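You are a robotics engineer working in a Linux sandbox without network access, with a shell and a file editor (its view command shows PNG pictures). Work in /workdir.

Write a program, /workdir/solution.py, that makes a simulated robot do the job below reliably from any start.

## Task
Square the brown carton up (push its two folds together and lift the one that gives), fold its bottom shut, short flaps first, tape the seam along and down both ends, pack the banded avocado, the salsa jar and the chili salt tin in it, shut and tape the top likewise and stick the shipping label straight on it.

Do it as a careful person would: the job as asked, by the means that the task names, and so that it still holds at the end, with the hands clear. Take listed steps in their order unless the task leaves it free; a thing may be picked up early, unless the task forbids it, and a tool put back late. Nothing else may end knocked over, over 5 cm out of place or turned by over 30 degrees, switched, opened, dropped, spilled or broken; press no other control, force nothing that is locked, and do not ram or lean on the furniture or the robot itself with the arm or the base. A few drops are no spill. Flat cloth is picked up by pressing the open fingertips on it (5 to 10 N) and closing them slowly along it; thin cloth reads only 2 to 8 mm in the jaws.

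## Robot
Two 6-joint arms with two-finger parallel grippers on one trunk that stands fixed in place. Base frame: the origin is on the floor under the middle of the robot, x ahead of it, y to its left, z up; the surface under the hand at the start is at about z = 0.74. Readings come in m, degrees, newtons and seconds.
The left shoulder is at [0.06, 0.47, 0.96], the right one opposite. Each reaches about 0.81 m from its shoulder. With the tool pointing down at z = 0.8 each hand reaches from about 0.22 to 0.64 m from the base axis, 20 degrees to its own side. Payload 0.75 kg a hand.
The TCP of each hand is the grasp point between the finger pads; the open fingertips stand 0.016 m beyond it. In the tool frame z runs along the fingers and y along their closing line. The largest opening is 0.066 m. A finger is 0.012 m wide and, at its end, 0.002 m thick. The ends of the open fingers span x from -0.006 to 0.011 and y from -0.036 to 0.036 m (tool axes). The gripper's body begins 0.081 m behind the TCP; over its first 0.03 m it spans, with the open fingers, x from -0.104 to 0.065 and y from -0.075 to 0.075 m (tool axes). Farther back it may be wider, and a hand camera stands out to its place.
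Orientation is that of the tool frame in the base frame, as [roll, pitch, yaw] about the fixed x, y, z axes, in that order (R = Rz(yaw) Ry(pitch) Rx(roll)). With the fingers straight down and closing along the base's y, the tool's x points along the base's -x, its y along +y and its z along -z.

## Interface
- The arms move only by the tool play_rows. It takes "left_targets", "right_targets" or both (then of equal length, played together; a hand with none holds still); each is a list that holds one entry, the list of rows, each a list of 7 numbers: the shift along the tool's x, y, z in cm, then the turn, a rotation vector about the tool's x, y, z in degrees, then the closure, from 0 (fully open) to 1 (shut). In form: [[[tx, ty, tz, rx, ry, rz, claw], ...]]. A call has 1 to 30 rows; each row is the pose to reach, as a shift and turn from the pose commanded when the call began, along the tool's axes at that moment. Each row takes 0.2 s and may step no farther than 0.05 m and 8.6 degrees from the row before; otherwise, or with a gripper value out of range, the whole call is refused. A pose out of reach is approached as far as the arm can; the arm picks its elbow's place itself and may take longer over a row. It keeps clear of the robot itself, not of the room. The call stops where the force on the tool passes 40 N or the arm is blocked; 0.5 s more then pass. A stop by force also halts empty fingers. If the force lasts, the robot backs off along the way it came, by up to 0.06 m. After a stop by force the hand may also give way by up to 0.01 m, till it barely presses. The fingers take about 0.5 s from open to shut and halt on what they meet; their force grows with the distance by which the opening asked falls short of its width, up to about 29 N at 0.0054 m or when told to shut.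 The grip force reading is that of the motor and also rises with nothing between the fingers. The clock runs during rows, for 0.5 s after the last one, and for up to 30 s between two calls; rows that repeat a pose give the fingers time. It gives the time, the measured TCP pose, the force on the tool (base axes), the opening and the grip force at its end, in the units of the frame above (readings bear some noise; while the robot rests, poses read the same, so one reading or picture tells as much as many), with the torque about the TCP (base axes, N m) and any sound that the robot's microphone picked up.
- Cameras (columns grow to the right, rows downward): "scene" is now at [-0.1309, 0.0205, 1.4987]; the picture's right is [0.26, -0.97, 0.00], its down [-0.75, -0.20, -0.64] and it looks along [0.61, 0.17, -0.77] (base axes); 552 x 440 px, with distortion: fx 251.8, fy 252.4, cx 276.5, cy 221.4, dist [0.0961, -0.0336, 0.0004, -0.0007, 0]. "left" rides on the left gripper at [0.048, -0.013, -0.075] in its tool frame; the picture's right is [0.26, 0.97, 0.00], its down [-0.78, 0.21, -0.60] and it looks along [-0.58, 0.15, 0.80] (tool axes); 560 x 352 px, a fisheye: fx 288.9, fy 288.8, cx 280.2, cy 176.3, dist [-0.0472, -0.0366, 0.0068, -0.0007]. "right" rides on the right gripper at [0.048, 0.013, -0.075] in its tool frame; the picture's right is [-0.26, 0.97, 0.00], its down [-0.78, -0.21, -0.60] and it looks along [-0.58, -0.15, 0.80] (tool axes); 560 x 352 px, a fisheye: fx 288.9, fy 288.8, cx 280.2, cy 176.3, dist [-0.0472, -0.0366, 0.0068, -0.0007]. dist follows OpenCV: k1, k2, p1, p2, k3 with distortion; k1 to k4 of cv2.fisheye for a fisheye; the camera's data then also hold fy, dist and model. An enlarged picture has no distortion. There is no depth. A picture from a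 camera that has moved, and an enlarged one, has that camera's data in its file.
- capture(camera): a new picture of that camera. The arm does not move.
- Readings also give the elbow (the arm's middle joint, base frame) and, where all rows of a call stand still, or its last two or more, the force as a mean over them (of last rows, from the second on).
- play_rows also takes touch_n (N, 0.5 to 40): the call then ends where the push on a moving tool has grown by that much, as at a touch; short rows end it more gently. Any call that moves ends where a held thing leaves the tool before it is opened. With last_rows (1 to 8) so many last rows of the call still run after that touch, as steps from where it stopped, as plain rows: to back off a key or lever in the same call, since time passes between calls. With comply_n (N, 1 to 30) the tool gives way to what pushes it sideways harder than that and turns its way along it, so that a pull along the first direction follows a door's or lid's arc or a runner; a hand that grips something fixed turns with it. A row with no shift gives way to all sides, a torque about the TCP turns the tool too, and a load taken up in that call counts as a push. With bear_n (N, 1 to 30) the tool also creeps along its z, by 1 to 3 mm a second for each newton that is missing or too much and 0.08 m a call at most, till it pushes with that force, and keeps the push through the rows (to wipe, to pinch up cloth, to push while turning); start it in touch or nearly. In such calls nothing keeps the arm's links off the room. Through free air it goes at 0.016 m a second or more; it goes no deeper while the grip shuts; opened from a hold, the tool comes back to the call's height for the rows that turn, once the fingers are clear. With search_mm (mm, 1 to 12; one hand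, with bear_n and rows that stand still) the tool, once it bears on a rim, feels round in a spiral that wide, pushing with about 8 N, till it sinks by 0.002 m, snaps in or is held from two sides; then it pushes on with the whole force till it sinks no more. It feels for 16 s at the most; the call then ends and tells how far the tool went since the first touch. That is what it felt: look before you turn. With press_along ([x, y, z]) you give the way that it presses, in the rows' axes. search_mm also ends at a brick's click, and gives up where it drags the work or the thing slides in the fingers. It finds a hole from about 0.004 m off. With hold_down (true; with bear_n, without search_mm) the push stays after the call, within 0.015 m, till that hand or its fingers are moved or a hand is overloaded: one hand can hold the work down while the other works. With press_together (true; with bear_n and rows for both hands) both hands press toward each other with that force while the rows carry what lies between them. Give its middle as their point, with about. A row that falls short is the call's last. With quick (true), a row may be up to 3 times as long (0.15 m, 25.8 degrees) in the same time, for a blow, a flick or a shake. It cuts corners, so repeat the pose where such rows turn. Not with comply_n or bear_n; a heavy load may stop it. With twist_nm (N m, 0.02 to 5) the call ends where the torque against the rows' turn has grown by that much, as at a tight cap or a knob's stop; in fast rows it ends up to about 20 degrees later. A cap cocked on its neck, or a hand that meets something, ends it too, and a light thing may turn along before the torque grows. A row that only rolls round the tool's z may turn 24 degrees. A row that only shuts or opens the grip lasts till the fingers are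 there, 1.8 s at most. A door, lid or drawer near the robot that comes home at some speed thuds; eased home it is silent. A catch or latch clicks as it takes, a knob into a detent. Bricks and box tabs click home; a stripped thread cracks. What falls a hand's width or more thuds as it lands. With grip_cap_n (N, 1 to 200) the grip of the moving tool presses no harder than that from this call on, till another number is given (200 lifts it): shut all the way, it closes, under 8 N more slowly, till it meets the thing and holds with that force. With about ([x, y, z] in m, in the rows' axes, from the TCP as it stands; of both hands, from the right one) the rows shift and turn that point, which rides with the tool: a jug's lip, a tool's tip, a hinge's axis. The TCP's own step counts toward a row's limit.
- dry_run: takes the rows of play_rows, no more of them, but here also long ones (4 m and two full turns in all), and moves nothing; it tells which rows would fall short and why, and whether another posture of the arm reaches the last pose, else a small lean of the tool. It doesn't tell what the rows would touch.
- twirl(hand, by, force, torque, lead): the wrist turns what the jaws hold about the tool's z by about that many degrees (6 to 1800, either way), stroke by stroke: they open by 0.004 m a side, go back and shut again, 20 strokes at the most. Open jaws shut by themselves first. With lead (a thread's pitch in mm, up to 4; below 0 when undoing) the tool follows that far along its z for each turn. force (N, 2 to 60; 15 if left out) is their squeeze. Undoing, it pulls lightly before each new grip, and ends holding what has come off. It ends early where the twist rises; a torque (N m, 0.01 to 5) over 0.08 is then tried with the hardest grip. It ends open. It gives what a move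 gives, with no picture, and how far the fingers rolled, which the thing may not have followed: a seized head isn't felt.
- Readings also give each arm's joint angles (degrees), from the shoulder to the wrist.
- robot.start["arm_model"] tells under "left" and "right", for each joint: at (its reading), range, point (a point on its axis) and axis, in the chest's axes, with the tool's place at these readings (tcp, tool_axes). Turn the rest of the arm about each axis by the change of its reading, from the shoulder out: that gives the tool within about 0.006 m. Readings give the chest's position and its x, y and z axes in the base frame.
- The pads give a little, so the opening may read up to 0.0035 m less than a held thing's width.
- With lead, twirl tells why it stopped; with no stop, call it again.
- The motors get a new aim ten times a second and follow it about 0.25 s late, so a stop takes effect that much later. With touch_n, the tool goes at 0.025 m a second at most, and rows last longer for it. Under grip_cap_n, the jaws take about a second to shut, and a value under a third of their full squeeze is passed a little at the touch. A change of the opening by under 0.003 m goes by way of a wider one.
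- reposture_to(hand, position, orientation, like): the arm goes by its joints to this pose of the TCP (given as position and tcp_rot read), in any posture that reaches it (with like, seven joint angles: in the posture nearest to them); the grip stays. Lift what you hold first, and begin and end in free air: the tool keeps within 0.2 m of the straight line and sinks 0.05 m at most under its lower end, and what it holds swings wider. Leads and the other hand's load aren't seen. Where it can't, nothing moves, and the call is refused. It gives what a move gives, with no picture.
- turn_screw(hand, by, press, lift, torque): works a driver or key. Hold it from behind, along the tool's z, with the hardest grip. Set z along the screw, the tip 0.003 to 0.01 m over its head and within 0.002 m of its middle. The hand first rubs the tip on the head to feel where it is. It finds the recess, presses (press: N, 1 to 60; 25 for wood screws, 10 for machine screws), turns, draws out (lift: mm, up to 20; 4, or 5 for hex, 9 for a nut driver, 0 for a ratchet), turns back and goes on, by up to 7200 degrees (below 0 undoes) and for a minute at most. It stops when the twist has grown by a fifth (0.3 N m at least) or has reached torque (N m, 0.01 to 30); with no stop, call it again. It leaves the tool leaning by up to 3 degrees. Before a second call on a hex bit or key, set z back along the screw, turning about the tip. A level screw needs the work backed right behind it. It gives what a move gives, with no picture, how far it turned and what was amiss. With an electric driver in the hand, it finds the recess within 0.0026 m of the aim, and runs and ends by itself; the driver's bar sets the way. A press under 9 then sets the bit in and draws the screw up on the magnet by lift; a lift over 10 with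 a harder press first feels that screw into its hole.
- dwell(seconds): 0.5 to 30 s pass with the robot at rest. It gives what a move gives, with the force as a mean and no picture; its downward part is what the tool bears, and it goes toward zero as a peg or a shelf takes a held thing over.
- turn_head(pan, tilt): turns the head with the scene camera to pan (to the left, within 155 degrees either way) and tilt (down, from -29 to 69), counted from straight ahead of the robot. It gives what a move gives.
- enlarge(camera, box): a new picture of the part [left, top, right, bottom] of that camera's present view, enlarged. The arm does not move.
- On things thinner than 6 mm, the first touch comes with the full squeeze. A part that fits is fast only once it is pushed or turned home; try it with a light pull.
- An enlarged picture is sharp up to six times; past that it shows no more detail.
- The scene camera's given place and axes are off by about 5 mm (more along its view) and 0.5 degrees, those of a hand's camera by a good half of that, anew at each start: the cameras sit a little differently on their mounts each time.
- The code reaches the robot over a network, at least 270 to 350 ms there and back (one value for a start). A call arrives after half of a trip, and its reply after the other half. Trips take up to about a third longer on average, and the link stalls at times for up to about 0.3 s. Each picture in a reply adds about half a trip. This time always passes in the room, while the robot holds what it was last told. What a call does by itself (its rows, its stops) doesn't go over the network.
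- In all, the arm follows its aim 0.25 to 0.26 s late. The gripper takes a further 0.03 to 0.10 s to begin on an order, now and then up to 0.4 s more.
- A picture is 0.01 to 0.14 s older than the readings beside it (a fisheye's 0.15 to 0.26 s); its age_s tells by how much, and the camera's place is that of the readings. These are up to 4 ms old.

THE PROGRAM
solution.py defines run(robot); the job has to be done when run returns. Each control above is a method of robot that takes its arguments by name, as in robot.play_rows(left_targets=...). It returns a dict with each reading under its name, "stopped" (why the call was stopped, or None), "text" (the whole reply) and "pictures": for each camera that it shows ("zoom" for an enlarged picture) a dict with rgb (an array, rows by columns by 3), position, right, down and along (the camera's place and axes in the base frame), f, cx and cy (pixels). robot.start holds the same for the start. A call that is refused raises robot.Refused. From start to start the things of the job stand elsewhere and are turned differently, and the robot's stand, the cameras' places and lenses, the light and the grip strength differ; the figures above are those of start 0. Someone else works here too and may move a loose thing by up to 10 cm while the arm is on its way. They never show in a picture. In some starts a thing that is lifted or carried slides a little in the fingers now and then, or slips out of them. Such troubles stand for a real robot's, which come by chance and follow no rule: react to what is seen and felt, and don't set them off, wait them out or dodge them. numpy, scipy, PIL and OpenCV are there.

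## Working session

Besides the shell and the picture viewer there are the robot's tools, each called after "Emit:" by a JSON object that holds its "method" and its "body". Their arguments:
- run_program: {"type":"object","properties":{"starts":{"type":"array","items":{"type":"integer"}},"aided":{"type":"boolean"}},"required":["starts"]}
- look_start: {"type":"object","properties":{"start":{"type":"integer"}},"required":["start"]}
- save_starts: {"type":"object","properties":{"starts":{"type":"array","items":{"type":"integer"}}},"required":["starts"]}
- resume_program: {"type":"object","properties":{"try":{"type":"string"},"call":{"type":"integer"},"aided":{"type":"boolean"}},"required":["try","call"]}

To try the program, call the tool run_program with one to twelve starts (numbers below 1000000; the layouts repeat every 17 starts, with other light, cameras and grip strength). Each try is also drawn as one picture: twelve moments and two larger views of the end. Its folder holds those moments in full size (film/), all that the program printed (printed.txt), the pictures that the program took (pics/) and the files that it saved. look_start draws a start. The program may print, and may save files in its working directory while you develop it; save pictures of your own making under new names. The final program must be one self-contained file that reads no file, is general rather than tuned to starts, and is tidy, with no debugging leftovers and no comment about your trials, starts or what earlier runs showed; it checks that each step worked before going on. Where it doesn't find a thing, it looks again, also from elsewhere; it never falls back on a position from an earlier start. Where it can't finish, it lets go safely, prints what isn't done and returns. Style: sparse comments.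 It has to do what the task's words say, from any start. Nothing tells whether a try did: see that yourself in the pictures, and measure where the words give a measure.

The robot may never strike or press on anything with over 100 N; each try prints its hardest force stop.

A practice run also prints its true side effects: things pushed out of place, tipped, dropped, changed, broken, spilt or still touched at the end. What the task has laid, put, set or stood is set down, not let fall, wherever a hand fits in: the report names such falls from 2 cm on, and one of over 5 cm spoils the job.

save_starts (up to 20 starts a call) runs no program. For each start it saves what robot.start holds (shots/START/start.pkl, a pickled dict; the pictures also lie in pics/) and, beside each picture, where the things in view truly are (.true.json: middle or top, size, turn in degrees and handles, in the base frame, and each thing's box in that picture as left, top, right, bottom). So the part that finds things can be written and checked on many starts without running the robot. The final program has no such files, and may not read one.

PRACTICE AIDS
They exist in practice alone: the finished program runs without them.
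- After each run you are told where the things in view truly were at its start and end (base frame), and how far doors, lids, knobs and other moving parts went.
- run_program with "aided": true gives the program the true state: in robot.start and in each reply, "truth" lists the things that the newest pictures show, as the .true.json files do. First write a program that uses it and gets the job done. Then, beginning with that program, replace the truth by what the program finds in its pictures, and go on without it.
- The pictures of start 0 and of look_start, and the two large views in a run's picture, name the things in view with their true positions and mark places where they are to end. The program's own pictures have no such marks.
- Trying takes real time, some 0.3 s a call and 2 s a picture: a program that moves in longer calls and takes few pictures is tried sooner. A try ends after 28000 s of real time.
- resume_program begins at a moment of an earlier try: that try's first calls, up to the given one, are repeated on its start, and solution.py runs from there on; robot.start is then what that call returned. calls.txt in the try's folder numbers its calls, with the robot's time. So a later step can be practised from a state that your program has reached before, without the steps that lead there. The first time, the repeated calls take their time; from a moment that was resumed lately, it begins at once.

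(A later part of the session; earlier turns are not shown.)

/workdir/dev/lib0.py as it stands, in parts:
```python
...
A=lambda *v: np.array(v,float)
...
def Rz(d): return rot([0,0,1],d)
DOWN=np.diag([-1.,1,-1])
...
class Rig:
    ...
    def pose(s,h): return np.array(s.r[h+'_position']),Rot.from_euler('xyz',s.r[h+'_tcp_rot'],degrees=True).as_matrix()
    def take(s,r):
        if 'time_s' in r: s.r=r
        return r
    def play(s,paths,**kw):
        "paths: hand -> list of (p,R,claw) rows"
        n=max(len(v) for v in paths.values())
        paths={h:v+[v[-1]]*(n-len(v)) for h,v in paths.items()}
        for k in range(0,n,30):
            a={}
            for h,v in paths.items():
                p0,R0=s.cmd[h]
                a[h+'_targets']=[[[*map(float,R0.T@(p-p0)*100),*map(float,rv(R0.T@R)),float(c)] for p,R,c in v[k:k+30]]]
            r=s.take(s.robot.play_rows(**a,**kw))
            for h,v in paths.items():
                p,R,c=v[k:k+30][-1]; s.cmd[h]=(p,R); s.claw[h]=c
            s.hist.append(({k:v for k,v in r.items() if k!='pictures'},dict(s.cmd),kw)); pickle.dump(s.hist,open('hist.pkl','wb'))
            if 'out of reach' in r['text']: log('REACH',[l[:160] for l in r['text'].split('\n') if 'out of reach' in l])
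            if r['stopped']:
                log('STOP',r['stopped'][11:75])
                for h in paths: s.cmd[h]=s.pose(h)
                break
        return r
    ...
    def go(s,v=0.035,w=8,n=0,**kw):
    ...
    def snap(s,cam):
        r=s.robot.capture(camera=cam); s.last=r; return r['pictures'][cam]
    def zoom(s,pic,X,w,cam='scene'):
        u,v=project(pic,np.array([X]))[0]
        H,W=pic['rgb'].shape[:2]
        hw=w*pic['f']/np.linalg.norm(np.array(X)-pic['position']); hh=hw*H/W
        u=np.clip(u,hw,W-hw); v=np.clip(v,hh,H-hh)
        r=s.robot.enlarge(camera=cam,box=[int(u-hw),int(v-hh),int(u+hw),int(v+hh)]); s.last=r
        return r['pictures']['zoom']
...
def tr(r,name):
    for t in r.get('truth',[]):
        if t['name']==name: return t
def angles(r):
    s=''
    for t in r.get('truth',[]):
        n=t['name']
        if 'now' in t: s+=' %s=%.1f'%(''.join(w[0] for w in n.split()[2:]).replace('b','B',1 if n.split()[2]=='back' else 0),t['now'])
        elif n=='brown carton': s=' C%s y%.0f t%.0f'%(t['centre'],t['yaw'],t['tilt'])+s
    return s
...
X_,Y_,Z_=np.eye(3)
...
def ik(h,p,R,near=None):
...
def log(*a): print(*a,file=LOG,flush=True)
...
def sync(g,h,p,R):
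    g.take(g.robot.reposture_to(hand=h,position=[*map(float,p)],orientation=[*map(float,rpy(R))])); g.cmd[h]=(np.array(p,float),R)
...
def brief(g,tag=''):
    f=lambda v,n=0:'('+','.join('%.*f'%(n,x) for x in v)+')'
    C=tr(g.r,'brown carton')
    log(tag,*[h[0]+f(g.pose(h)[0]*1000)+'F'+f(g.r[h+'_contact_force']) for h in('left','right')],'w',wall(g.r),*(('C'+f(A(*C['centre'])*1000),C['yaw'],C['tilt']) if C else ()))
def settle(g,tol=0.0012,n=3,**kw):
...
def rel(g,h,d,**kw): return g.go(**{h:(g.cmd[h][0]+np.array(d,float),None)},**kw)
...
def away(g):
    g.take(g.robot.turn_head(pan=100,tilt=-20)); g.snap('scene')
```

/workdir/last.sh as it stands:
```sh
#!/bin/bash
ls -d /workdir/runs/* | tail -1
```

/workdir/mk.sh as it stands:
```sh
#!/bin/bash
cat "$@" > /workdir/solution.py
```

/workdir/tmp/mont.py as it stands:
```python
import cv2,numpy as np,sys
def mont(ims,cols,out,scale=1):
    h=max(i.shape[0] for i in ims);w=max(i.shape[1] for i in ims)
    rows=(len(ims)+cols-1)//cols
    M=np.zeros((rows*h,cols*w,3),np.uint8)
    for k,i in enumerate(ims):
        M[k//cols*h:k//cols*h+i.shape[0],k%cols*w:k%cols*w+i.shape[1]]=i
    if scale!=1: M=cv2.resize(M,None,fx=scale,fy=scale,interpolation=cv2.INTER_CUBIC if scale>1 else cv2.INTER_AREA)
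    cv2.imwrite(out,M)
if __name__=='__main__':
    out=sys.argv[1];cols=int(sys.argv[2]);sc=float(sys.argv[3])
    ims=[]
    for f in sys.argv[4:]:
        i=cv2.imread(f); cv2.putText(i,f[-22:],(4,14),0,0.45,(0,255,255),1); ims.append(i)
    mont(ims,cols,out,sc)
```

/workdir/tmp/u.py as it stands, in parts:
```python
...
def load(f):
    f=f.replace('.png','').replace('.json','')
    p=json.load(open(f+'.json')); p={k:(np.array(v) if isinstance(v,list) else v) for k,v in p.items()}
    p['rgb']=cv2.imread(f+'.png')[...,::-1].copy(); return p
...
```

Emit:
{"method": "run_program", "body": {"starts": [4], "aided": true}}

```text
start 4: the program ran to its end; ended at 36 s after 28 calls; force stops 0; side effects: gk carton is still touched; gk carton right is still touched; gk carton back is still touched; gk carton left is still touched; picture: runs/016_start4/film.png
truly, at the start (base frame, m): brown carton middle [0.421, -0.201, 0.742], turned -65.0 degrees; banded avocado middle [0.355, 0.155, 0.772], turned -94.0 degrees; brown carton inside top [0.38, -0.22, 0.813], turned -65.0 degrees; salsa jar middle [0.429, 0.202, 0.778], turned -94.0 degrees; chili salt tin middle [0.423, 0.112, 0.761], turned -94.0 degrees; shipping label middle [0.551, 0.036, 0.815], turned -82.0 degrees; goods tray middle [0.392, 0.16, 0.746], turned -94.0 degrees; brown carton left bottom flap middle [0.333, -0.209, 0.748], turned to 0.0 degrees (shut 90.0, open 0.0); brown carton front bottom flap middle [0.343, -0.238, 0.742], turned to 0.0 degrees (shut 90.0, open 0.0); brown carton left wall middle [0.408, -0.174, 0.748], turned to 2.0 degrees (shut 90.0, open 0.0); brown carton back bottom flap middle [0.401, -0.365, 0.751], turned to 0.0 degrees (shut 90.0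, open 0.0); label feeder middle [0.576, 0.039, 0.777], turned -82.0 degrees; brown carton back wall middle [0.48, -0.328, 0.751], turned to 178.0 degrees (shut 90.0, open 0.0); brown carton left top flap middle [0.483, -0.14, 0.748], turned to 0.0 degrees (shut 90.0, open 0.0); brown carton front top flap middle [0.499, -0.165, 0.742], turned to 0.0 degrees (shut 90.0, open 0.0); brown carton back top flap middle [0.558, -0.292, 0.751], turned to 0.0 degrees (shut 90.0, open 0.0)
truly, at the end (base frame, m): brown carton middle [0.412, -0.183, 0.742], turned -67.0 degrees; banded avocado middle [0.355, 0.155, 0.772], turned -94.0 degrees; brown carton inside top [0.371, -0.2, 0.813], turned -67.0 degrees; salsa jar middle [0.429, 0.202, 0.778], turned -94.0 degrees; chili salt tin middle [0.423, 0.112, 0.761], turned -94.0 degrees; shipping label middle [0.551, 0.036, 0.815], turned -82.0 degrees; brown carton left wall middle [0.4, -0.154, 0.757], turned to 9.1 degrees (shut 90.0, open 0.0); brown carton right wall middle [0.478, -0.339, 0.753], turned to 9.1 degrees (shut 90.0, open 0.0); brown carton right bottom flap middle [0.402, -0.371, 0.753], turned to -0.0 degrees (shut 90.0, open 0.0); brown carton left bottom flap middle [0.324, -0.186, 0.757], turned to 0.0 degrees (shut 90.0, open 0.0); brown carton back wall middle [0.466, -0.31, 0.768], turned to 170.9 degrees (shut 90.0, open 0.0); brown carton left top flap middle [0.476, -0.122, 0.757], turned to 0.0 degrees (shut 90.0, open 0.0); brown carton right top flap middle [0.554, -0.307, 0.753], turned to -0.0 degrees (shut 90.0, open 0.0); brown carton back bottom flap middle [0.386, -0.344, 0.768], turned to 0.0 degrees (shut 90.0, open 0.0); red tape gun middle [0.436, -0.556, 0.769], turned 8.0 degrees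; brown carton front bottom flap middle [0.332, -0.216, 0.742], turned to 0.1 degrees (shut 90.0, open 0.0)
truly, parts that move: brown carton left bottom flap turns from 90 (shut) to 0 (open) degrees: 0 at the start, 0 to 0 on the way, 0 at the end; brown carton front bottom flap turns from 90 (shut) to 0 (open) degrees: 0 at the start, 0 to 0.1 on the way, 0.1 at the end; brown carton left wall turns from 90 (shut) to 0 (open) degrees: 2 at the start, 2 to 9.1 on the way, 9.1 at the end; brown carton back bottom flap turns from 90 (shut) to 0 (open) degrees: 0 at the start, 0 to 0 on the way, 0 at the end; brown carton back wall turns from 90 (shut) to 0 (open) degrees: 178 at the start, 170.9 to 178 on the way, 170.9 at the end; brown carton left top flap turns from 90 (shut) to 0 (open) degrees: 0 at the start, 0 to 0 on the way, 0 at the end; brown carton front top flap turns from 90 (shut) to 0 (open) degrees: 0 at the start, 0 to 0 on the way, 0 at the end; brown carton back top flap turns from 90 (shut) to 0 (open) degrees: 0 at the start, 0 to 0 on the way, 0 at the end
```

```bash
cd /workdir && d=$(./last.sh); cut -c1-300 $d/log.txt; ls $d/pics/*zoom.png; python3 tmp/mont.py tmp/m.png 2 1 $d/pics/*zoom.png
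```

```text
down l(366,-84,760)F(-11,19,21) r(528,-442,761)F(-10,2,6) w 2.0 C(421,-201,742) -65.0 0
in l(367,-84,760)F(-11,18,23) r(514,-421,762)F(17,-12,2) w 2.0 C(414,-183,742) -66.0 0
 l p(367,-84,760) dp(1,-1,-5) dR(-1,-0,0) F(-11,18,23) g2.8/0
 r p(514,-421,762) dp(8,-36,-4) dR(-1,-0,-4) F(17,-12,2) g10.5/0
push l(367,-84,760)F(-10,19,23) r(513,-420,762)F(19,-15,4) w 2.0 C(413,-182,742) -66.0 0
lift l(367,-84,760)F(-8,16,22) r(509,-421,763)F(19,-17,-4) w 2.0 C(412,-183,742) -67.0 0
lift l(367,-84,760)F(-7,13,21) r(508,-421,770)F(17,-18,-5) w 5.2 C(412,-183,742) -67.0 0
lift l(367,-84,760)F(-6,13,21) r(507,-420,779)F(16,-17,-4) w 8.8 C(412,-183,742) -67.0 0
/workdir/runs/016_start4/pics/022_zoom.png
/workdir/runs/016_start4/pics/024_zoom.png
/workdir/runs/016_start4/pics/031_zoom.png
```

View /workdir/tmp/m.png

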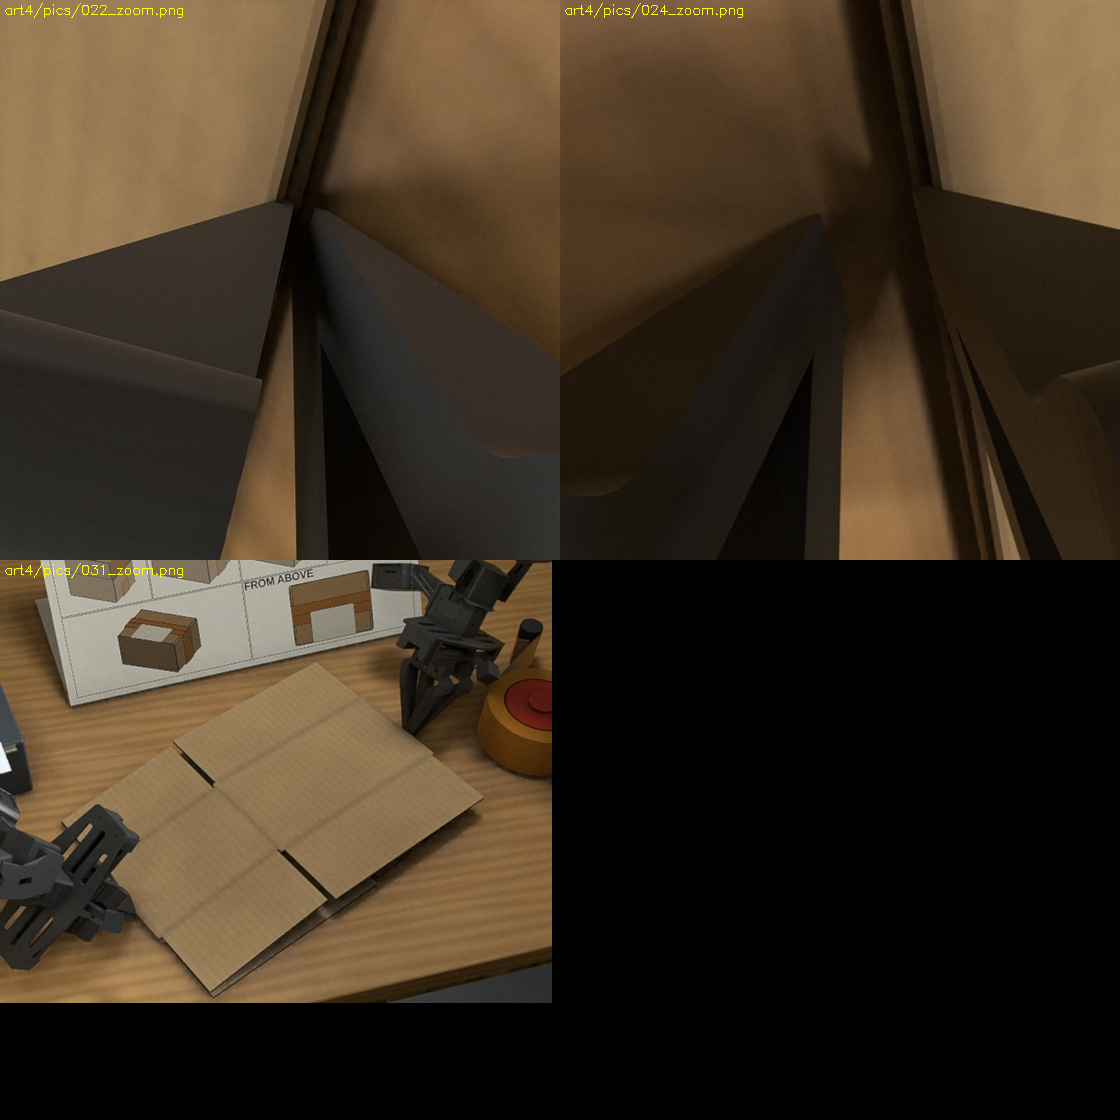

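```bash
cd /workdir && tail -6 runs/016_start4/calls.txt && cat >> dev/lib0.py <<'E'
def restore(g,run):
    t=g.robot.start['time_s']; H=[x for x in pickle.load(open('/workdir/runs/%s/hist.pkl'%run,'rb')) if x[0]['time_s']<=t+0.01]
    g.hist=H; g.cmd=dict(H[-1][1]); g.r=dict(H[-1][0])
    for h in g.claw: g.claw[h]=float(np.clip(1-g.r[h+'_finger_gap']/0.066,0,1))
    if len(H[-1])>3: g.claw=dict(H[-1][3])
    log('restored',t,H[-1][0]['time_s'])
E
sed -i 's/dict(s.cmd),kw)); pickle/dict(s.cmd),kw,dict(s.claw))); pickle/' dev/lib0.py
cat > dev/p2.py <<'E'
def run(robot):
    g=Rig(robot); restore(g,'016_start4')
    p=g.snap('scene'); g.r['truth']=g.last['truth']
    C=tr(g.r,'brown carton'); c=A(*C['centre']); u=Rz(C['yaw'])[:,0]; c[2]=0
    P,R=g.pose('right'); P0=P-Z_*0.14*np.sin(np.radians(9))+0.14*u*(1-np.cos(np.radians(9)))
    lead=g.cmd['right'][0]-P; lead[2]=0
    for th,k in ((15,.7),(22,.4),(30,.25),(45,.2),(60,.2),(75,.2),(90,.2),(105,.2),(120,.2)):
        t=np.radians(th); q=P0-0.14*u*(1-np.cos(t))+Z_*(0.135*np.sin(t))
        g.go(right=(q+lead*k,R),v=0.008); brief(g,th)
        if th in(45,90,120): g.zoom(p,c+0.82*Z_,0.27)
    for d in (0.03,0.06,0.09,0.12,0.16):
        g.go(right=(q+d*u+0.005*Z_,R),v=0.008); brief(g,d)
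    g.take(robot.dwell(seconds=10)); brief(g)
    g.zoom(p,c+0.82*Z_,0.27)
    away(g)
E
./mk.sh dev/lib0.py dev/p2.py
```

```text
23 29.4 s play_rows
24 30.9 s play_rows
25 32.3 s play_rows
26 32.6 s enlarge
27 35.5 s turn_head
28 35.8 s capture
```

Emit:
{"method": "resume_program", "body": {"try": "016_start4", "call": 25, "aided": true}}

```text
start 4: the program ran to its end; ended at 75 s after 22 calls; force stops 2, the hardest at 42 N; side effects: gk carton left is still touched; picture: runs/017_start4/film.png
truly, at the start (base frame, m): brown carton middle [0.421, -0.201, 0.742], turned -65.0 degrees; banded avocado middle [0.355, 0.155, 0.772], turned -94.0 degrees; brown carton inside top [0.38, -0.22, 0.813], turned -65.0 degrees; salsa jar middle [0.429, 0.202, 0.778], turned -94.0 degrees; chili salt tin middle [0.423, 0.112, 0.761], turned -94.0 degrees; shipping label middle [0.551, 0.036, 0.815], turned -82.0 degrees; goods tray middle [0.392, 0.16, 0.746], turned -94.0 degrees; brown carton left bottom flap middle [0.333, -0.209, 0.748], turned to 0.0 degrees (shut 90.0, open 0.0); brown carton front bottom flap middle [0.343, -0.238, 0.742], turned to 0.0 degrees (shut 90.0, open 0.0); brown carton left wall middle [0.408, -0.174, 0.748], turned to 2.0 degrees (shut 90.0, open 0.0); brown carton back bottom flap middle [0.401, -0.365, 0.751], turned to 0.0 degrees (shut 90.0, open 0.0); label feeder middle [0.576, 0.039, 0.777], turned -82.0 degrees; brown carton back wall middle [0.48, -0.328, 0.751], turned to 178.0 degrees (shut 90.0, open 0.0); brown carton left top flap middle [0.483, -0.14, 0.748], turned to 0.0 degrees (shut 90.0, open 0.0); brown carton front top flap middle [0.499, -0.165, 0.742], turned to 0.0 degrees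 (shut 90.0, open 0.0); brown carton back top flap middle [0.558, -0.292, 0.751], turned to 0.0 degrees (shut 90.0, open 0.0)
truly, at the end (base frame, m): brown carton middle [0.417, -0.185, 0.742], turned -69.0 degrees; banded avocado middle [0.355, 0.155, 0.772], turned -94.0 degrees; brown carton inside top [0.375, -0.201, 0.813], turned -69.0 degrees; salsa jar middle [0.429, 0.202, 0.778], turned -94.0 degrees; chili salt tin middle [0.423, 0.112, 0.761], turned -94.0 degrees; shipping label middle [0.551, 0.036, 0.815], turned -82.0 degrees; brown carton left wall middle [0.399, -0.138, 0.793], turned to 42.9 degrees (shut 90.0, open 0.0); brown carton right wall middle [0.471, -0.327, 0.79], turned to 42.9 degrees (shut 90.0, open 0.0); brown carton back wall middle [0.453, -0.28, 0.841], turned to 137.1 degrees (shut 90.0, open 0.0); brown carton left bottom flap middle [0.322, -0.168, 0.793], turned to 0.0 degrees (shut 90.0, open 0.0); brown carton left top flap middle [0.476, -0.108, 0.793], turned to 0.0 degrees (shut 90.0, open 0.0); brown carton right bottom flap middle [0.394, -0.357, 0.79], turned to -0.0 degrees (shut 90.0, open 0.0); brown carton back bottom flap middle [0.373, -0.311, 0.841], turned to 0.0 degrees (shut 90.0, open 0.0); brown carton right top flap middle [0.548, -0.298, 0.79], turned to -0.0 degrees (shut 90.0, open 0.0); brown carton back top flap middle [0.534, -0.249, 0.841], turned to 0.0 degrees (shut 90.0, open 0.0); brown carton front bottom flap middle [0.336, -0.216, 0.743], turned to 1.3 degrees (shut 90.0, open 0.0)
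truly, parts that move: brown carton left bottom flap turns from 90 (shut) to 0 (open) degrees: 0 at the start, 0 to 0 on the way, 0 at the end; brown carton front bottom flap turns from 90 (shut) to 0 (open) degrees: 0 at the start, 0 to 1.6 on the way, 1.3 at the end; brown carton left wall turns from 90 (shut) to 0 (open) degrees: 2 at the start, 2 to 88.6 on the way, 42.9 at the end; brown carton back bottom flap turns from 90 (shut) to 0 (open) degrees: 0 at the start, 0 to 0 on the way, 0 at the end; brown carton back wall turns from 90 (shut) to 0 (open) degrees: 178 at the start, 91.4 to 178 on the way, 137.1 at the end; brown carton left top flap turns from 90 (shut) to 0 (open) degrees: 0 at the start, 0 to 0 on the way, 0 at the end; brown carton front top flap turns from 90 (shut) to 0 (open) degrees: 0 at the start, 0 to 0.5 on the way, 0.5 at the end; brown carton back top flap turns from 90 (shut) to 0 (open) degrees: 0 at the start, 0 to 0 on the way, 0 at the end
```

```bash
cd /workdir && d=$(./last.sh); cut -c1-300 $d/log.txt; python3 tmp/mont.py tmp/m.png 2 1 $d/pics/*zoom.png
```

```text
restored 32.3 32.3
15 l(366,-84,760)F(-7,15,22) r(505,-420,781)F(18,-15,-3) w 9.0 C(412,-183,742) -67.0 0
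22 l(366,-84,760)F(-7,14,21) r(502,-419,794)F(12,-10,-5) w 13.7 C(411,-183,742) -68.0 0
30 l(366,-84,760)F(-9,16,22) r(501,-417,811)F(14,-9,-4) w 13.8 C(411,-183,747) -68.0 3
45 l(366,-84,760)F(-8,17,23) r(494,-398,841)F(12,-8,-1) w 35.7 C(411,-184,742) -68.0 0
60 l(366,-84,760)F(-9,16,22) r(486,-376,868)F(10,-10,5) w 50.4 C(412,-184,742) -67.0 0
75 l(367,-84,760)F(-9,15,21) r(476,-342,890)F(7,-10,15) w 67.7 C(413,-184,742) -67.0 0
90 l(367,-84,760)F(-9,16,23) r(461,-300,901)F(2,-9,21) w 87.5 C(415,-184,743) -66.0 1
STOP row 5 (right hand): the force on the tool passed its limit at 41
105 l(367,-84,761)F(-5,7,6) r(464,-299,902)F(-0,-1,1) w 87.8 C(418,-184,743) -66.0 1
STOP row 10 (right hand): the force on the tool passed its limit at 4
120 l(367,-84,760)F(-3,6,5) r(469,-296,903)F(-2,-0,1) w 88.0 C(423,-183,742) -65.0 0
0.03 l(368,-83,760)F(-5,8,4) r(468,-294,902)F(1,-16,24) w 88.5 C(423,-183,742) -65.0 0
0.06 l(368,-83,761)F(-2,5,2) r(468,-295,902)F(1,-5,20) w 88.6 C(423,-183,742) -65.0 0
0.09 l(367,-83,761)F(-0,2,1) r(471,-309,901)F(-2,-1,19) w 82.9 C(423,-184,743) -66.0 1
0.12 l(368,-83,761)F(-2,2,2) r(480,-345,890)F(-2,-3,10) w 66.2 C(420,-183,743) -67.0 2
0.16 l(368,-83,761)F(-1,2,0) r(486,-372,881)F(-11,1,1) w 43.1 C(417,-185,742) -69.0 0
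 l(368,-83,761)F(1,1,1) r(487,-372,880)F(-5,0,1) w 42.9 C(417,-185,742) -69.0 0
```

View /workdir/tmp/m.png

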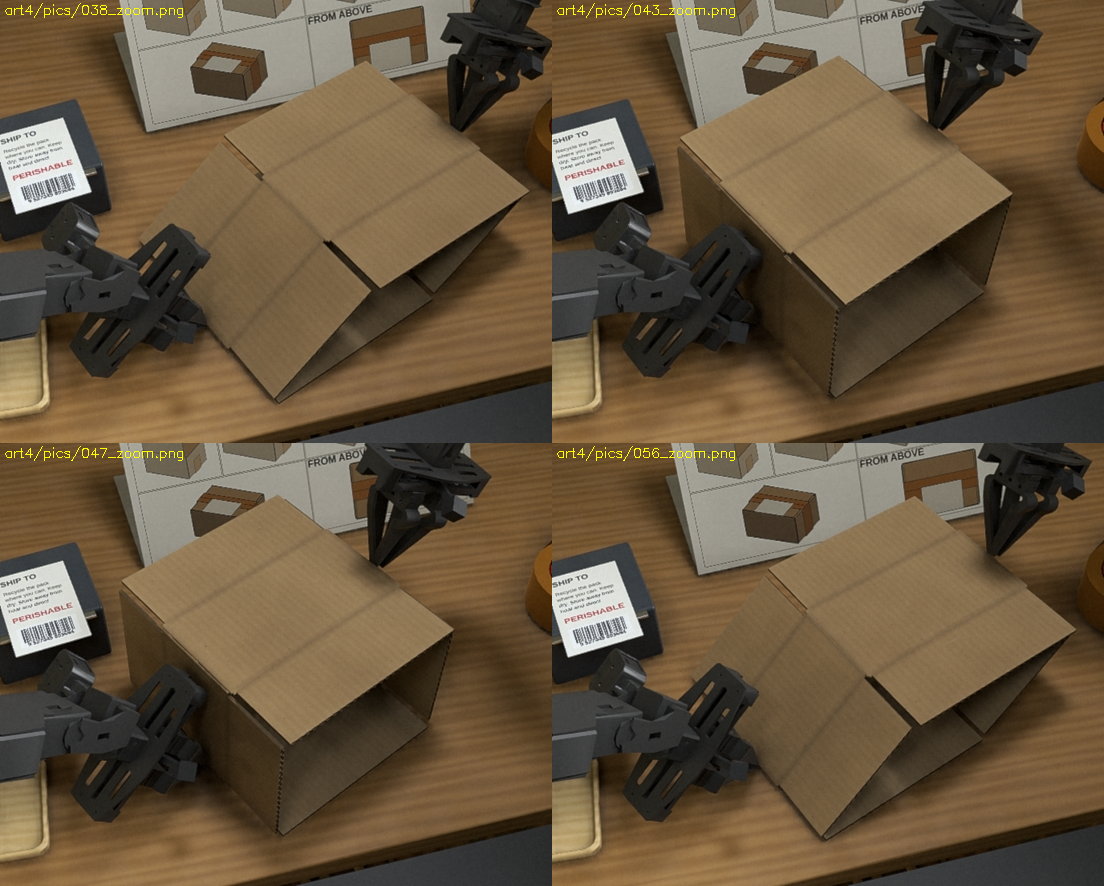

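```bash
cd /workdir; ls tmp/*.png; for d in runs/00[2-5]*; do echo $d; ls $d/pics/*.png | xargs -n1 basename | tr '\n' ' '; echo; done
```

```text
tmp/a.png
tmp/b.png
tmp/lay.png
tmp/m.png
runs/002_start0
000_left.png 000_right.png 000_scene.png 003_scene.png 004_zoom.png 005_zoom.png 006_zoom.png 007_zoom.png 008_zoom.png 
runs/003_start0
000_left.png 000_right.png 000_scene.png 004_scene.png 005_zoom.png 006_zoom.png 007_zoom.png 008_zoom.png 009_zoom.png 012_right.png 014_right.png 017_right.png 021_right.png 
runs/004_start0
000_left.png 000_right.png 000_scene.png 004_scene.png 005_zoom.png 006_zoom.png 007_zoom.png 010_right.png 011_zoom.png 013_right.png 014_zoom.png 017_right.png 018_zoom.png 021_right.png 022_zoom.png 024_right.png 025_zoom.png 028_right.png 029_zoom.png 032_right.png 033_zoom.png 035_right.png 036_zoom.png 039_left.png 040_zoom.png 042_left.png 044_zoom.png 
runs/005_start0
000_left.png 000_right.png 000_scene.png 004_scene.png 005_zoom.png 009_zoom.png 011_zoom.png 014_zoom.png 016_zoom.png 
```

```bash
cd /workdir && python3 tmp/mont.py tmp/m.png 3 0.9 runs/003_start0/pics/00[5-9]_zoom.png runs/004_start0/pics/0{11,14,18,22}_zoom.png
```

```text
(no output)
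```

View /workdir/tmp/m.png

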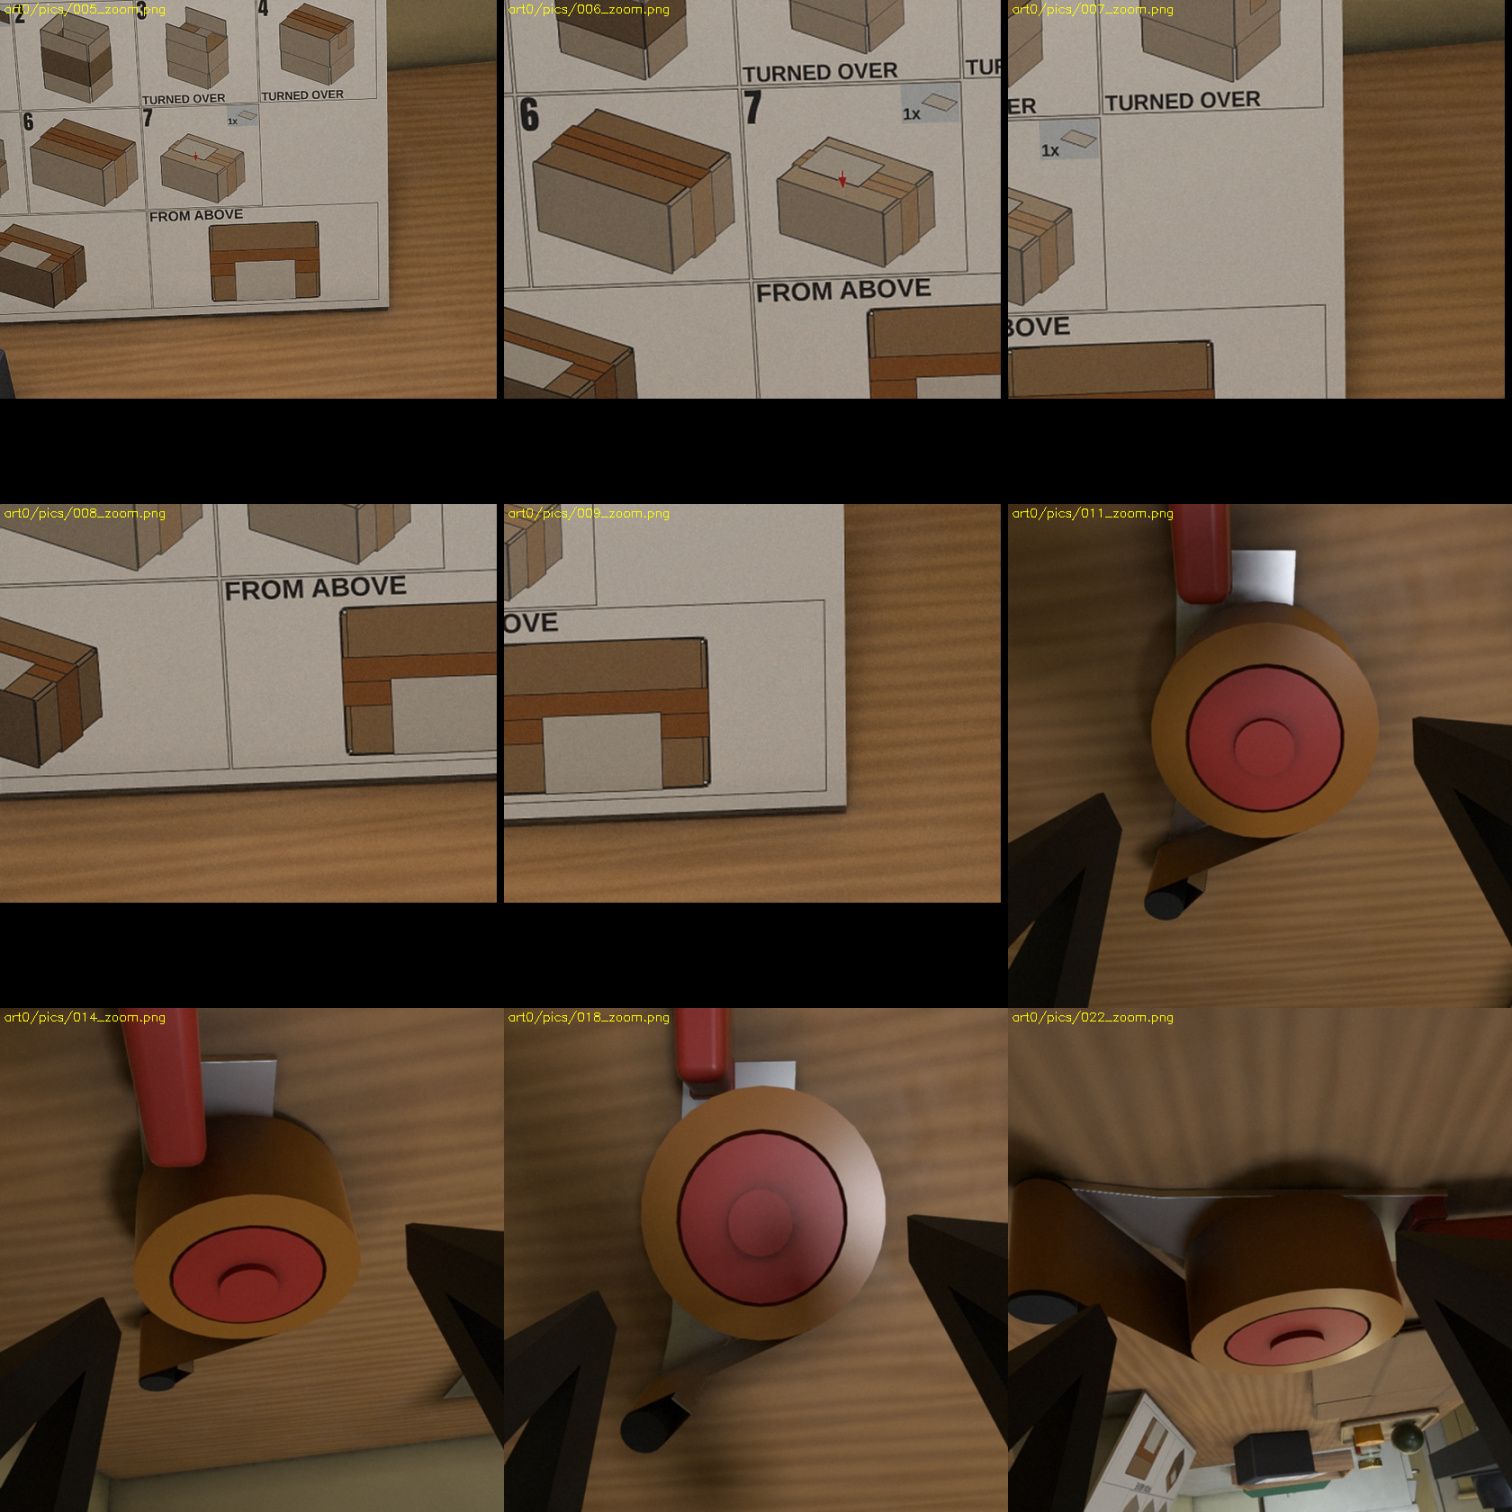

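```bash
cd /workdir && cat >> dev/lib0.py <<'E'
ROLLER=A(0.1415,-0.0505,0); GRIP=A(-0.058,-0.0175,-0.006)
def gunR(az,phi):
    "gun upright, travelling toward azimuth az; phi<0 leans the handle forward"
    m=Rz(az)[:,0]; R=np.c_[-Z_,-m,np.cross(-Z_,-m)]
    return R@Rz(-phi)
def gunP(P,RG): return (np.array(P)+RG@(GRIP-ROLLER),RG@DOWN)
def gunlog(g,tag):
    t=tr(g.r,'red tape gun'); p,R=g.pose('right'); RG=R@DOWN
    f=lambda v,n=0:'('+','.join('%.*f'%(n,x) for x in v)+')'
    log(tag,'roller',f((p+RG@(ROLLER-GRIP))*1000),'F',f(g.r['right_contact_force']),'T',f(g.r['right_torque'],2),'gap %.1f'%(g.r['right_finger_gap']*1000),*(('slip',f((RG.T@(A(*t['centre'])-p)+GRIP)*1000),t['yaw'],t['tilt']) if t else ()))
E
cat > dev/p2.py <<'E'
def run(robot):
    g=Rig(robot)
    g.take(robot.turn_head(pan=-30,tilt=45))
    sync(g,'left',[0.3,0.3,1.0],DOWN); sync(g,'right',[0.3,-0.62,0.95],DOWN)
    p=g.snap('scene'); g.r['truth']=g.last['truth']
    G=tr(g.r,'red tape gun'); log(G); RG=Rz(G['yaw']); P=A(*G['centre'])+RG@GRIP; R=RG@DOWN
    g.go(right=(P+Z_*0.07,R,0.25)); settle(g,right=(P+Z_*0.07,R))
    rel(g,'right',-0.07*Z_,v=0.015); settle(g,right=(P,R)); gunlog(g,'down')
    g.go(right=(None,None,1),n=5); gunlog(g,'shut')
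    rel(g,'right',0.12*Z_,v=0.015); gunlog(g,'lift'); g.zoom(p,P+0.1*Z_,0.25)
    g.go(right=(A(0.38,-0.5,1.05),None),v=0.02); gunlog(g,'up')
    RG=gunR(180,-10); Q=A(0.52,-0.31,0.80)
    T=gunP(Q+Z_*0.05,RG); log(ik('right',*T))
    g.go(right=T,v=0.02,w=5); gunlog(g,'turned')
    g.go(right=gunP(Q,RG),v=0.02); gunlog(g,'over')
    g.zoom(p,Q+0.1*Z_,0.25)
    rel(g,'right',-0.025*Z_,v=0.01); gunlog(g,'near')
    for i in range(6):
        rel(g,'right',-0.004*Z_,n=2); gunlog(g,'press')
        if g.r['right_contact_force'][2]>8: break
    for i in range(4):
        rel(g,'right',-0.03*X_,v=0.006); gunlog(g,'drag'); log(angles(g.r)[:60])
    g.zoom(p,Q-0.05*X_,0.15)
    log([t for t in g.last['truth'] if 'tape' in t['name']])
E
./mk.sh dev/lib0.py dev/p2.py
```

```text
(no output)
```

Emit:
{"method": "run_program", "body": {"starts": [4], "aided": true}}

```text
start 4: the program ran to its end; ended at 50 s after 30 calls; force stops 0; side effects: gk gun is still touched; picture: runs/018_start4/film.png
truly, at the start (base frame, m): brown carton middle [0.421, -0.201, 0.742], turned -65.0 degrees; banded avocado middle [0.355, 0.155, 0.772], turned -94.0 degrees; brown carton inside top [0.38, -0.22, 0.813], turned -65.0 degrees; salsa jar middle [0.429, 0.202, 0.778], turned -94.0 degrees; chili salt tin middle [0.423, 0.112, 0.761], turned -94.0 degrees; shipping label middle [0.551, 0.036, 0.815], turned -82.0 degrees; goods tray middle [0.392, 0.16, 0.746], turned -94.0 degrees; brown carton left bottom flap middle [0.333, -0.209, 0.748], turned to 0.0 degrees (shut 90.0, open 0.0); brown carton front bottom flap middle [0.343, -0.238, 0.742], turned to 0.0 degrees (shut 90.0, open 0.0); brown carton left wall middle [0.408, -0.174, 0.748], turned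 to 2.0 degrees (shut 90.0, open 0.0); brown carton back bottom flap middle [0.401, -0.365, 0.751], turned to 0.0 degrees (shut 90.0, open 0.0); label feeder middle [0.576, 0.039, 0.777], turned -82.0 degrees; brown carton back wall middle [0.48, -0.328, 0.751], turned to 178.0 degrees (shut 90.0, open 0.0); brown carton left top flap middle [0.483, -0.14, 0.748], turned to 0.0 degrees (shut 90.0, open 0.0); brown carton front top flap middle [0.499, -0.165, 0.742], turned to 0.0 degrees (shut 90.0, open 0.0); brown carton back top flap middle [0.558, -0.292, 0.751], turned to 0.0 degrees (shut 90.0, open 0.0)
truly, at the end (base frame, m): brown carton middle [0.421, -0.201, 0.742], turned -65.0 degrees; banded avocado middle [0.355, 0.155, 0.772], turned -94.0 degrees; brown carton inside top [0.38, -0.22, 0.813], turned -65.0 degrees; salsa jar middle [0.429, 0.202, 0.778], turned -94.0 degrees; chili salt tin middle [0.423, 0.112, 0.761], turned -94.0 degrees; shipping label middle [0.551, 0.036, 0.815], turned -82.0 degrees; red tape gun middle [0.406, -0.252, 0.889], turned 84.0 degrees; brown carton back bottom flap middle [0.401, -0.365, 0.751], turned to 0.0 degrees (shut 90.0, open 0.0); brown carton front bottom flap middle [0.343, -0.238, 0.742], turned to 0.0 degrees (shut 90.0, open 0.0); brown carton left bottom flap middle [0.333, -0.209, 0.748], turned to 0.0 degrees (shut 90.0, open 0.0); brown carton back wall middle [0.48, -0.328, 0.751], turned to 178.0 degrees (shut 90.0, open 0.0); brown carton left wall middle [0.408, -0.174, 0.748], turned to 2.0 degrees (shut 90.0, open 0.0); brown carton back top flap middle [0.558, -0.292, 0.751], turned to 0.0 degrees (shut 90.0, open 0.0); brown carton front top flap middle [0.499, -0.165, 0.742], turned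 to 0.0 degrees (shut 90.0, open 0.0); brown carton left top flap middle [0.483, -0.14, 0.748], turned to 0.3 degrees (shut 90.0, open 0.0); goods tray middle [0.392, 0.16, 0.746], turned -94.0 degrees
truly, parts that move: brown carton left bottom flap turns from 90 (shut) to 0 (open) degrees: 0 at the start, 0 to 0 on the way, 0 at the end; brown carton front bottom flap turns from 90 (shut) to 0 (open) degrees: 0 at the start, 0 to 0 on the way, 0 at the end; brown carton left wall turns from 90 (shut) to 0 (open) degrees: 2 at the start, 2 to 2 on the way, 2 at the end; brown carton back bottom flap turns from 90 (shut) to 0 (open) degrees: 0 at the start, 0 to 0 on the way, 0 at the end; brown carton back wall turns from 90 (shut) to 0 (open) degrees: 178 at the start, 178 to 178 on the way, 178 at the end; brown carton left top flap turns from 90 (shut) to 0 (open) degrees: 0 at the start, 0 to 0.4 on the way, 0.3 at the end; brown carton front top flap turns from 90 (shut) to 0 (open) degrees: 0 at the start, 0 to 0 on the way, 0 at the end; brown carton back top flap turns from 90 (shut) to 0 (open) degrees: 0 at the start, 0 to 0 on the way, 0 at the end
```

```bash
cd /workdir && d=$(./last.sh); cut -c1-500 $d/log.txt; python3 tmp/mont.py tmp/m.png 3 1 $d/pics/*zoom.png
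```

```text
{'name': 'red tape gun', 'centre': [0.436, -0.556, 0.769], 'size': [0.307, 0.125, 0.058], 'yaw': 8.0, 'tilt': 0, 'foot_top_z': [0.74, 0.798], 'handles': [[0.346, -0.586, 0.769]]}
down roller (583,-587,769) F (2,0,4) T (0.01,0.08,0.05) gap 49.3 slip (-0,0,-0) 8.0 0
shut roller (582,-589,768) F (-2,0,2) T (-0.09,-0.21,-0.09) gap 22.7 slip (1,4,1) 9.0 0
lift roller (575,-585,868) F (1,-1,-10) T (-0.15,-0.06,-0.02) gap 21.7 slip (-4,4,-33) 13.0 32
up roller (580,-506,1031) F (1,0,-9) T (-0.19,0.10,0.03) gap 21.7 slip (-8,-2,-46) 9.0 43
[-4.1972 28.4828 90.0046 87.9953 93.6882 51.4481]
turned roller (515,-316,840) F (1,0,-1) T (-0.30,0.14,0.27) gap 21.7 slip (7,-13,-56) 80.0 122
over roller (512,-314,792) F (2,-0,-1) T (-0.06,0.15,0.19) gap 21.7 slip (5,-15,-56) 82.0 123
near roller (512,-313,768) F (3,0,-0) T (0.00,0.17,0.11) gap 21.7 slip (5,-15,-56) 82.0 123
press roller (513,-313,764) F (2,1,-1) T (-0.01,0.16,0.12) gap 21.7 slip (4,-16,-56) 82.0 123
press roller (512,-313,759) F (2,-0,0) T (0.02,0.15,0.10) gap 21.7 slip (5,-16,-56) 82.0 123
press roller (512,-313,756) F (2,-0,-1) T (0.05,0.14,0.10) gap 21.7 slip (4,-15,-56) 82.0 123
press roller (512,-312,755) F (0,-0,3) T (-0.06,0.24,-0.04) gap 21.7 slip (4,-16,-57) 82.0 124
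press roller (513,-310,753) F (-2,-0,6) T (0.18,0.22,-0.08) gap 21.7 slip (3,-15,-56) 82.0 124
press roller (514,-309,752) F (-4,0,8) T (0.41,0.27,-0.04) gap 21.7 slip (4,-17,-56) 82.0 125
drag roller (491,-306,747) F (9,-1,-0) T (0.98,0.03,-0.12) gap 21.7 slip (2,-17,-58) 81.0 127
 C[0.421, -0.201, 0.742] y-65 t0 Bw=178.0 Btf=0.0 Bbf=0.0 lw
drag roller (457,-307,745) F (8,-0,-3) T (0.86,0.05,-0.09) gap 21.7 slip (0,-17,-58) 82.0 127
 C[0.421, -0.201, 0.742] y-65 t0 Bw=178.0 Bbf=0.0 Btf=0.0 lw
drag roller (425,-308,744) F (8,0,-5) T (0.64,0.10,0.00) gap 21.7 slip (-1,-18,-58) 83.0 127
 C[0.421, -0.201, 0.742] y-65 t0 Bw=178.0 Bbf=0.0 fbf=0.0 lb
drag roller (393,-309,742) F (8,0,-7) T (0.40,0.09,-0.04) gap 21.7 slip (-2,-17,-57) 84.0 127
 C[0.421, -0.201, 0.742] y-65 t0 Bbf=0.0 fbf=0.0 Bw=178.0 lb
[{'name': 'red tape gun', 'centre': [0.406, -0.252, 0.889], 'size': [0.307, 0.125, 0.058], 'yaw': 84.0, 'tilt': 127, 'foot_top_z': [0.741, 1.037], 'handles': [[0.383, -0.312, 0.959]]}]
```

View /workdir/tmp/m.png

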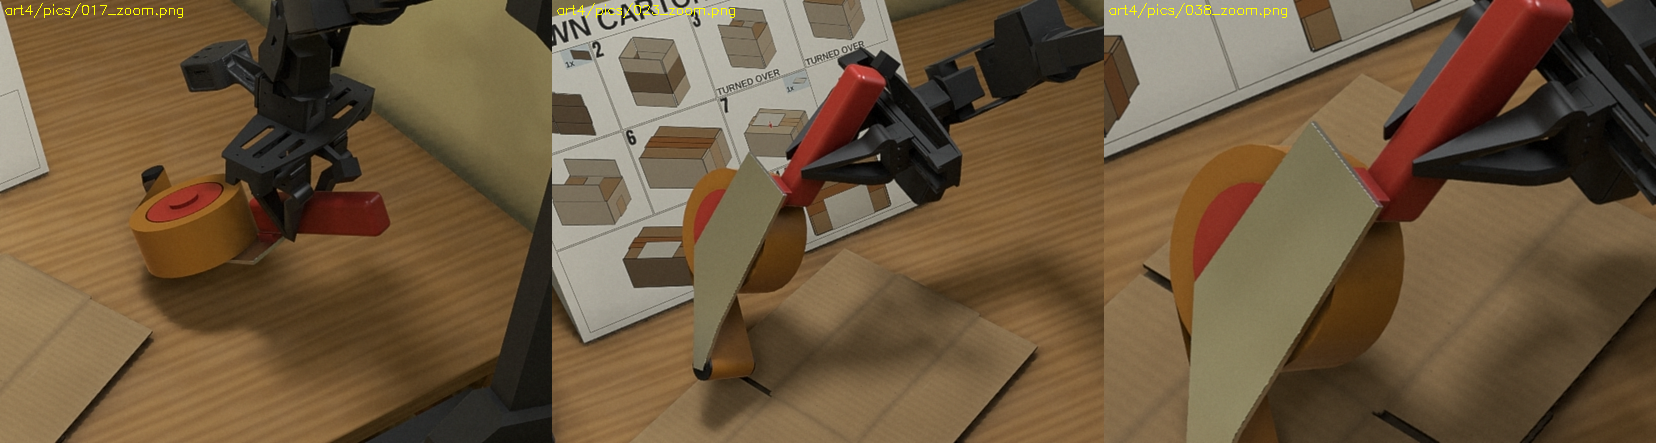

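```bash
cd /workdir && d=$(./last.sh); ls $d/film; tail -4 $d/calls.txt; cat > dev/p2.py <<'E'
def run(robot):
    g=Rig(robot); restore(g,'018_start4')
    p=g.snap('scene'); g.zoom(p,A(0.46,-0.19,0.75),0.13)
    rel(g,'right',0.05*Z_,v=0.01); gunlog(g,'up')
    g.zoom(p,A(0.46,-0.19,0.77),0.13); log([t['name'] for t in g.last['truth']])
    away(g)
E
./mk.sh dev/lib0.py dev/p2.py
```

```text
00_0s.png
01_6s.png
02_6s.png
03_12s.png
04_19s.png
05_25s.png
06_25s.png
07_30s.png
08_36s.png
09_41s.png
10_47s.png
11_50s.png
27 45.4 s play_rows
28 47.4 s play_rows
29 49.4 s play_rows
30 49.8 s enlarge
```

Emit:
{"method": "resume_program", "body": {"try": "018_start4", "call": 29, "aided": true}}

```text
start 4: the program ran to its end; ended at 56 s after 6 calls; force stops 0; side effects: gk gun is still touched; picture: runs/019_start4/film.png
truly, at the start (base frame, m): brown carton middle [0.421, -0.201, 0.742], turned -65.0 degrees; banded avocado middle [0.355, 0.155, 0.772], turned -94.0 degrees; brown carton inside top [0.38, -0.22, 0.813], turned -65.0 degrees; salsa jar middle [0.429, 0.202, 0.778], turned -94.0 degrees; chili salt tin middle [0.423, 0.112, 0.761], turned -94.0 degrees; shipping label middle [0.551, 0.036, 0.815], turned -82.0 degrees; goods tray middle [0.392, 0.16, 0.746], turned -94.0 degrees; brown carton left bottom flap middle [0.333, -0.209, 0.748], turned to 0.0 degrees (shut 90.0, open 0.0); brown carton front bottom flap middle [0.343, -0.238, 0.742], turned to 0.0 degrees (shut 90.0, open 0.0); brown carton left wall middle [0.408, -0.174, 0.748], turned to 2.0 degrees (shut 90.0, open 0.0); brown carton back bottom flap middle [0.401, -0.365, 0.751], turned to 0.0 degrees (shut 90.0, open 0.0); label feeder middle [0.576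, 0.039, 0.777], turned -82.0 degrees; brown carton back wall middle [0.48, -0.328, 0.751], turned to 178.0 degrees (shut 90.0, open 0.0); brown carton left top flap middle [0.483, -0.14, 0.748], turned to 0.0 degrees (shut 90.0, open 0.0); brown carton front top flap middle [0.499, -0.165, 0.742], turned to 0.0 degrees (shut 90.0, open 0.0); brown carton back top flap middle [0.558, -0.292, 0.751], turned to 0.0 degrees (shut 90.0, open 0.0)
truly, at the end (base frame, m): brown carton middle [0.421, -0.201, 0.742], turned -65.0 degrees; banded avocado middle [0.355, 0.155, 0.772], turned -94.0 degrees; brown carton inside top [0.38, -0.22, 0.813], turned -65.0 degrees; salsa jar middle [0.429, 0.202, 0.778], turned -94.0 degrees; chili salt tin middle [0.423, 0.112, 0.761], turned -94.0 degrees; shipping label middle [0.551, 0.036, 0.815], turned -82.0 degrees; red tape gun middle [0.403, -0.254, 0.929], turned 85.0 degrees; brown carton back bottom flap middle [0.401, -0.365, 0.751], turned to 0.0 degrees (shut 90.0, open 0.0); brown carton front bottom flap middle [0.343, -0.238, 0.742], turned to 0.0 degrees (shut 90.0, open 0.0); brown carton left bottom flap middle [0.333, -0.209, 0.748], turned to 0.0 degrees (shut 90.0, open 0.0); brown carton back wall middle [0.48, -0.328, 0.751], turned to 178.0 degrees (shut 90.0, open 0.0); brown carton left wall middle [0.408, -0.174, 0.748], turned to 2.0 degrees (shut 90.0, open 0.0); brown carton back top flap middle [0.558, -0.292, 0.751], turned to 0.0 degrees (shut 90.0, open 0.0); brown carton front top flap middle [0.499, -0.165, 0.742], turned to 0.0 degrees (shut 90.0, open 0.0); brown carton left top flap middle [0.483, -0.14, 0.748], turned to 0.3 degrees (shut 90.0, open 0.0); goods tray middle [0.392, 0.16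, 0.746], turned -94.0 degrees
truly, parts that move: brown carton left bottom flap turns from 90 (shut) to 0 (open) degrees: 0 at the start, 0 to 0 on the way, 0 at the end; brown carton front bottom flap turns from 90 (shut) to 0 (open) degrees: 0 at the start, 0 to 0 on the way, 0 at the end; brown carton left wall turns from 90 (shut) to 0 (open) degrees: 2 at the start, 2 to 2 on the way, 2 at the end; brown carton back bottom flap turns from 90 (shut) to 0 (open) degrees: 0 at the start, 0 to 0 on the way, 0 at the end; brown carton back wall turns from 90 (shut) to 0 (open) degrees: 178 at the start, 178 to 178 on the way, 178 at the end; brown carton left top flap turns from 90 (shut) to 0 (open) degrees: 0 at the start, 0 to 0.4 on the way, 0.3 at the end; brown carton front top flap turns from 90 (shut) to 0 (open) degrees: 0 at the start, 0 to 0 on the way, 0 at the end; brown carton back top flap turns from 90 (shut) to 0 (open) degrees: 0 at the start, 0 to 0 on the way, 0 at the end
```

```bash
cd /workdir && d=$(./last.sh); cut -c1-500 $d/log.txt; python3 tmp/mont.py tmp/m.png 3 1 $d/pics/*zoom.png
```

```text
restored 49.4 49.4
up roller (387,-313,786) F (4,0,-11) T (-0.39,0.07,0.01) gap 21.7 slip (1,-17,-56) 85.0 126
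['brown carton', 'banded avocado', 'brown carton inside', 'salsa jar', 'chili salt tin', 'shipping label', 'red tape gun', 'brown carton back bottom flap', 'brown carton front bottom flap', 'brown carton left bottom flap', 'brown carton back wall', 'brown carton left wall', 'brown carton back top flap', 'brown carton front top flap', 'brown carton left top flap', 'goods tray']
```

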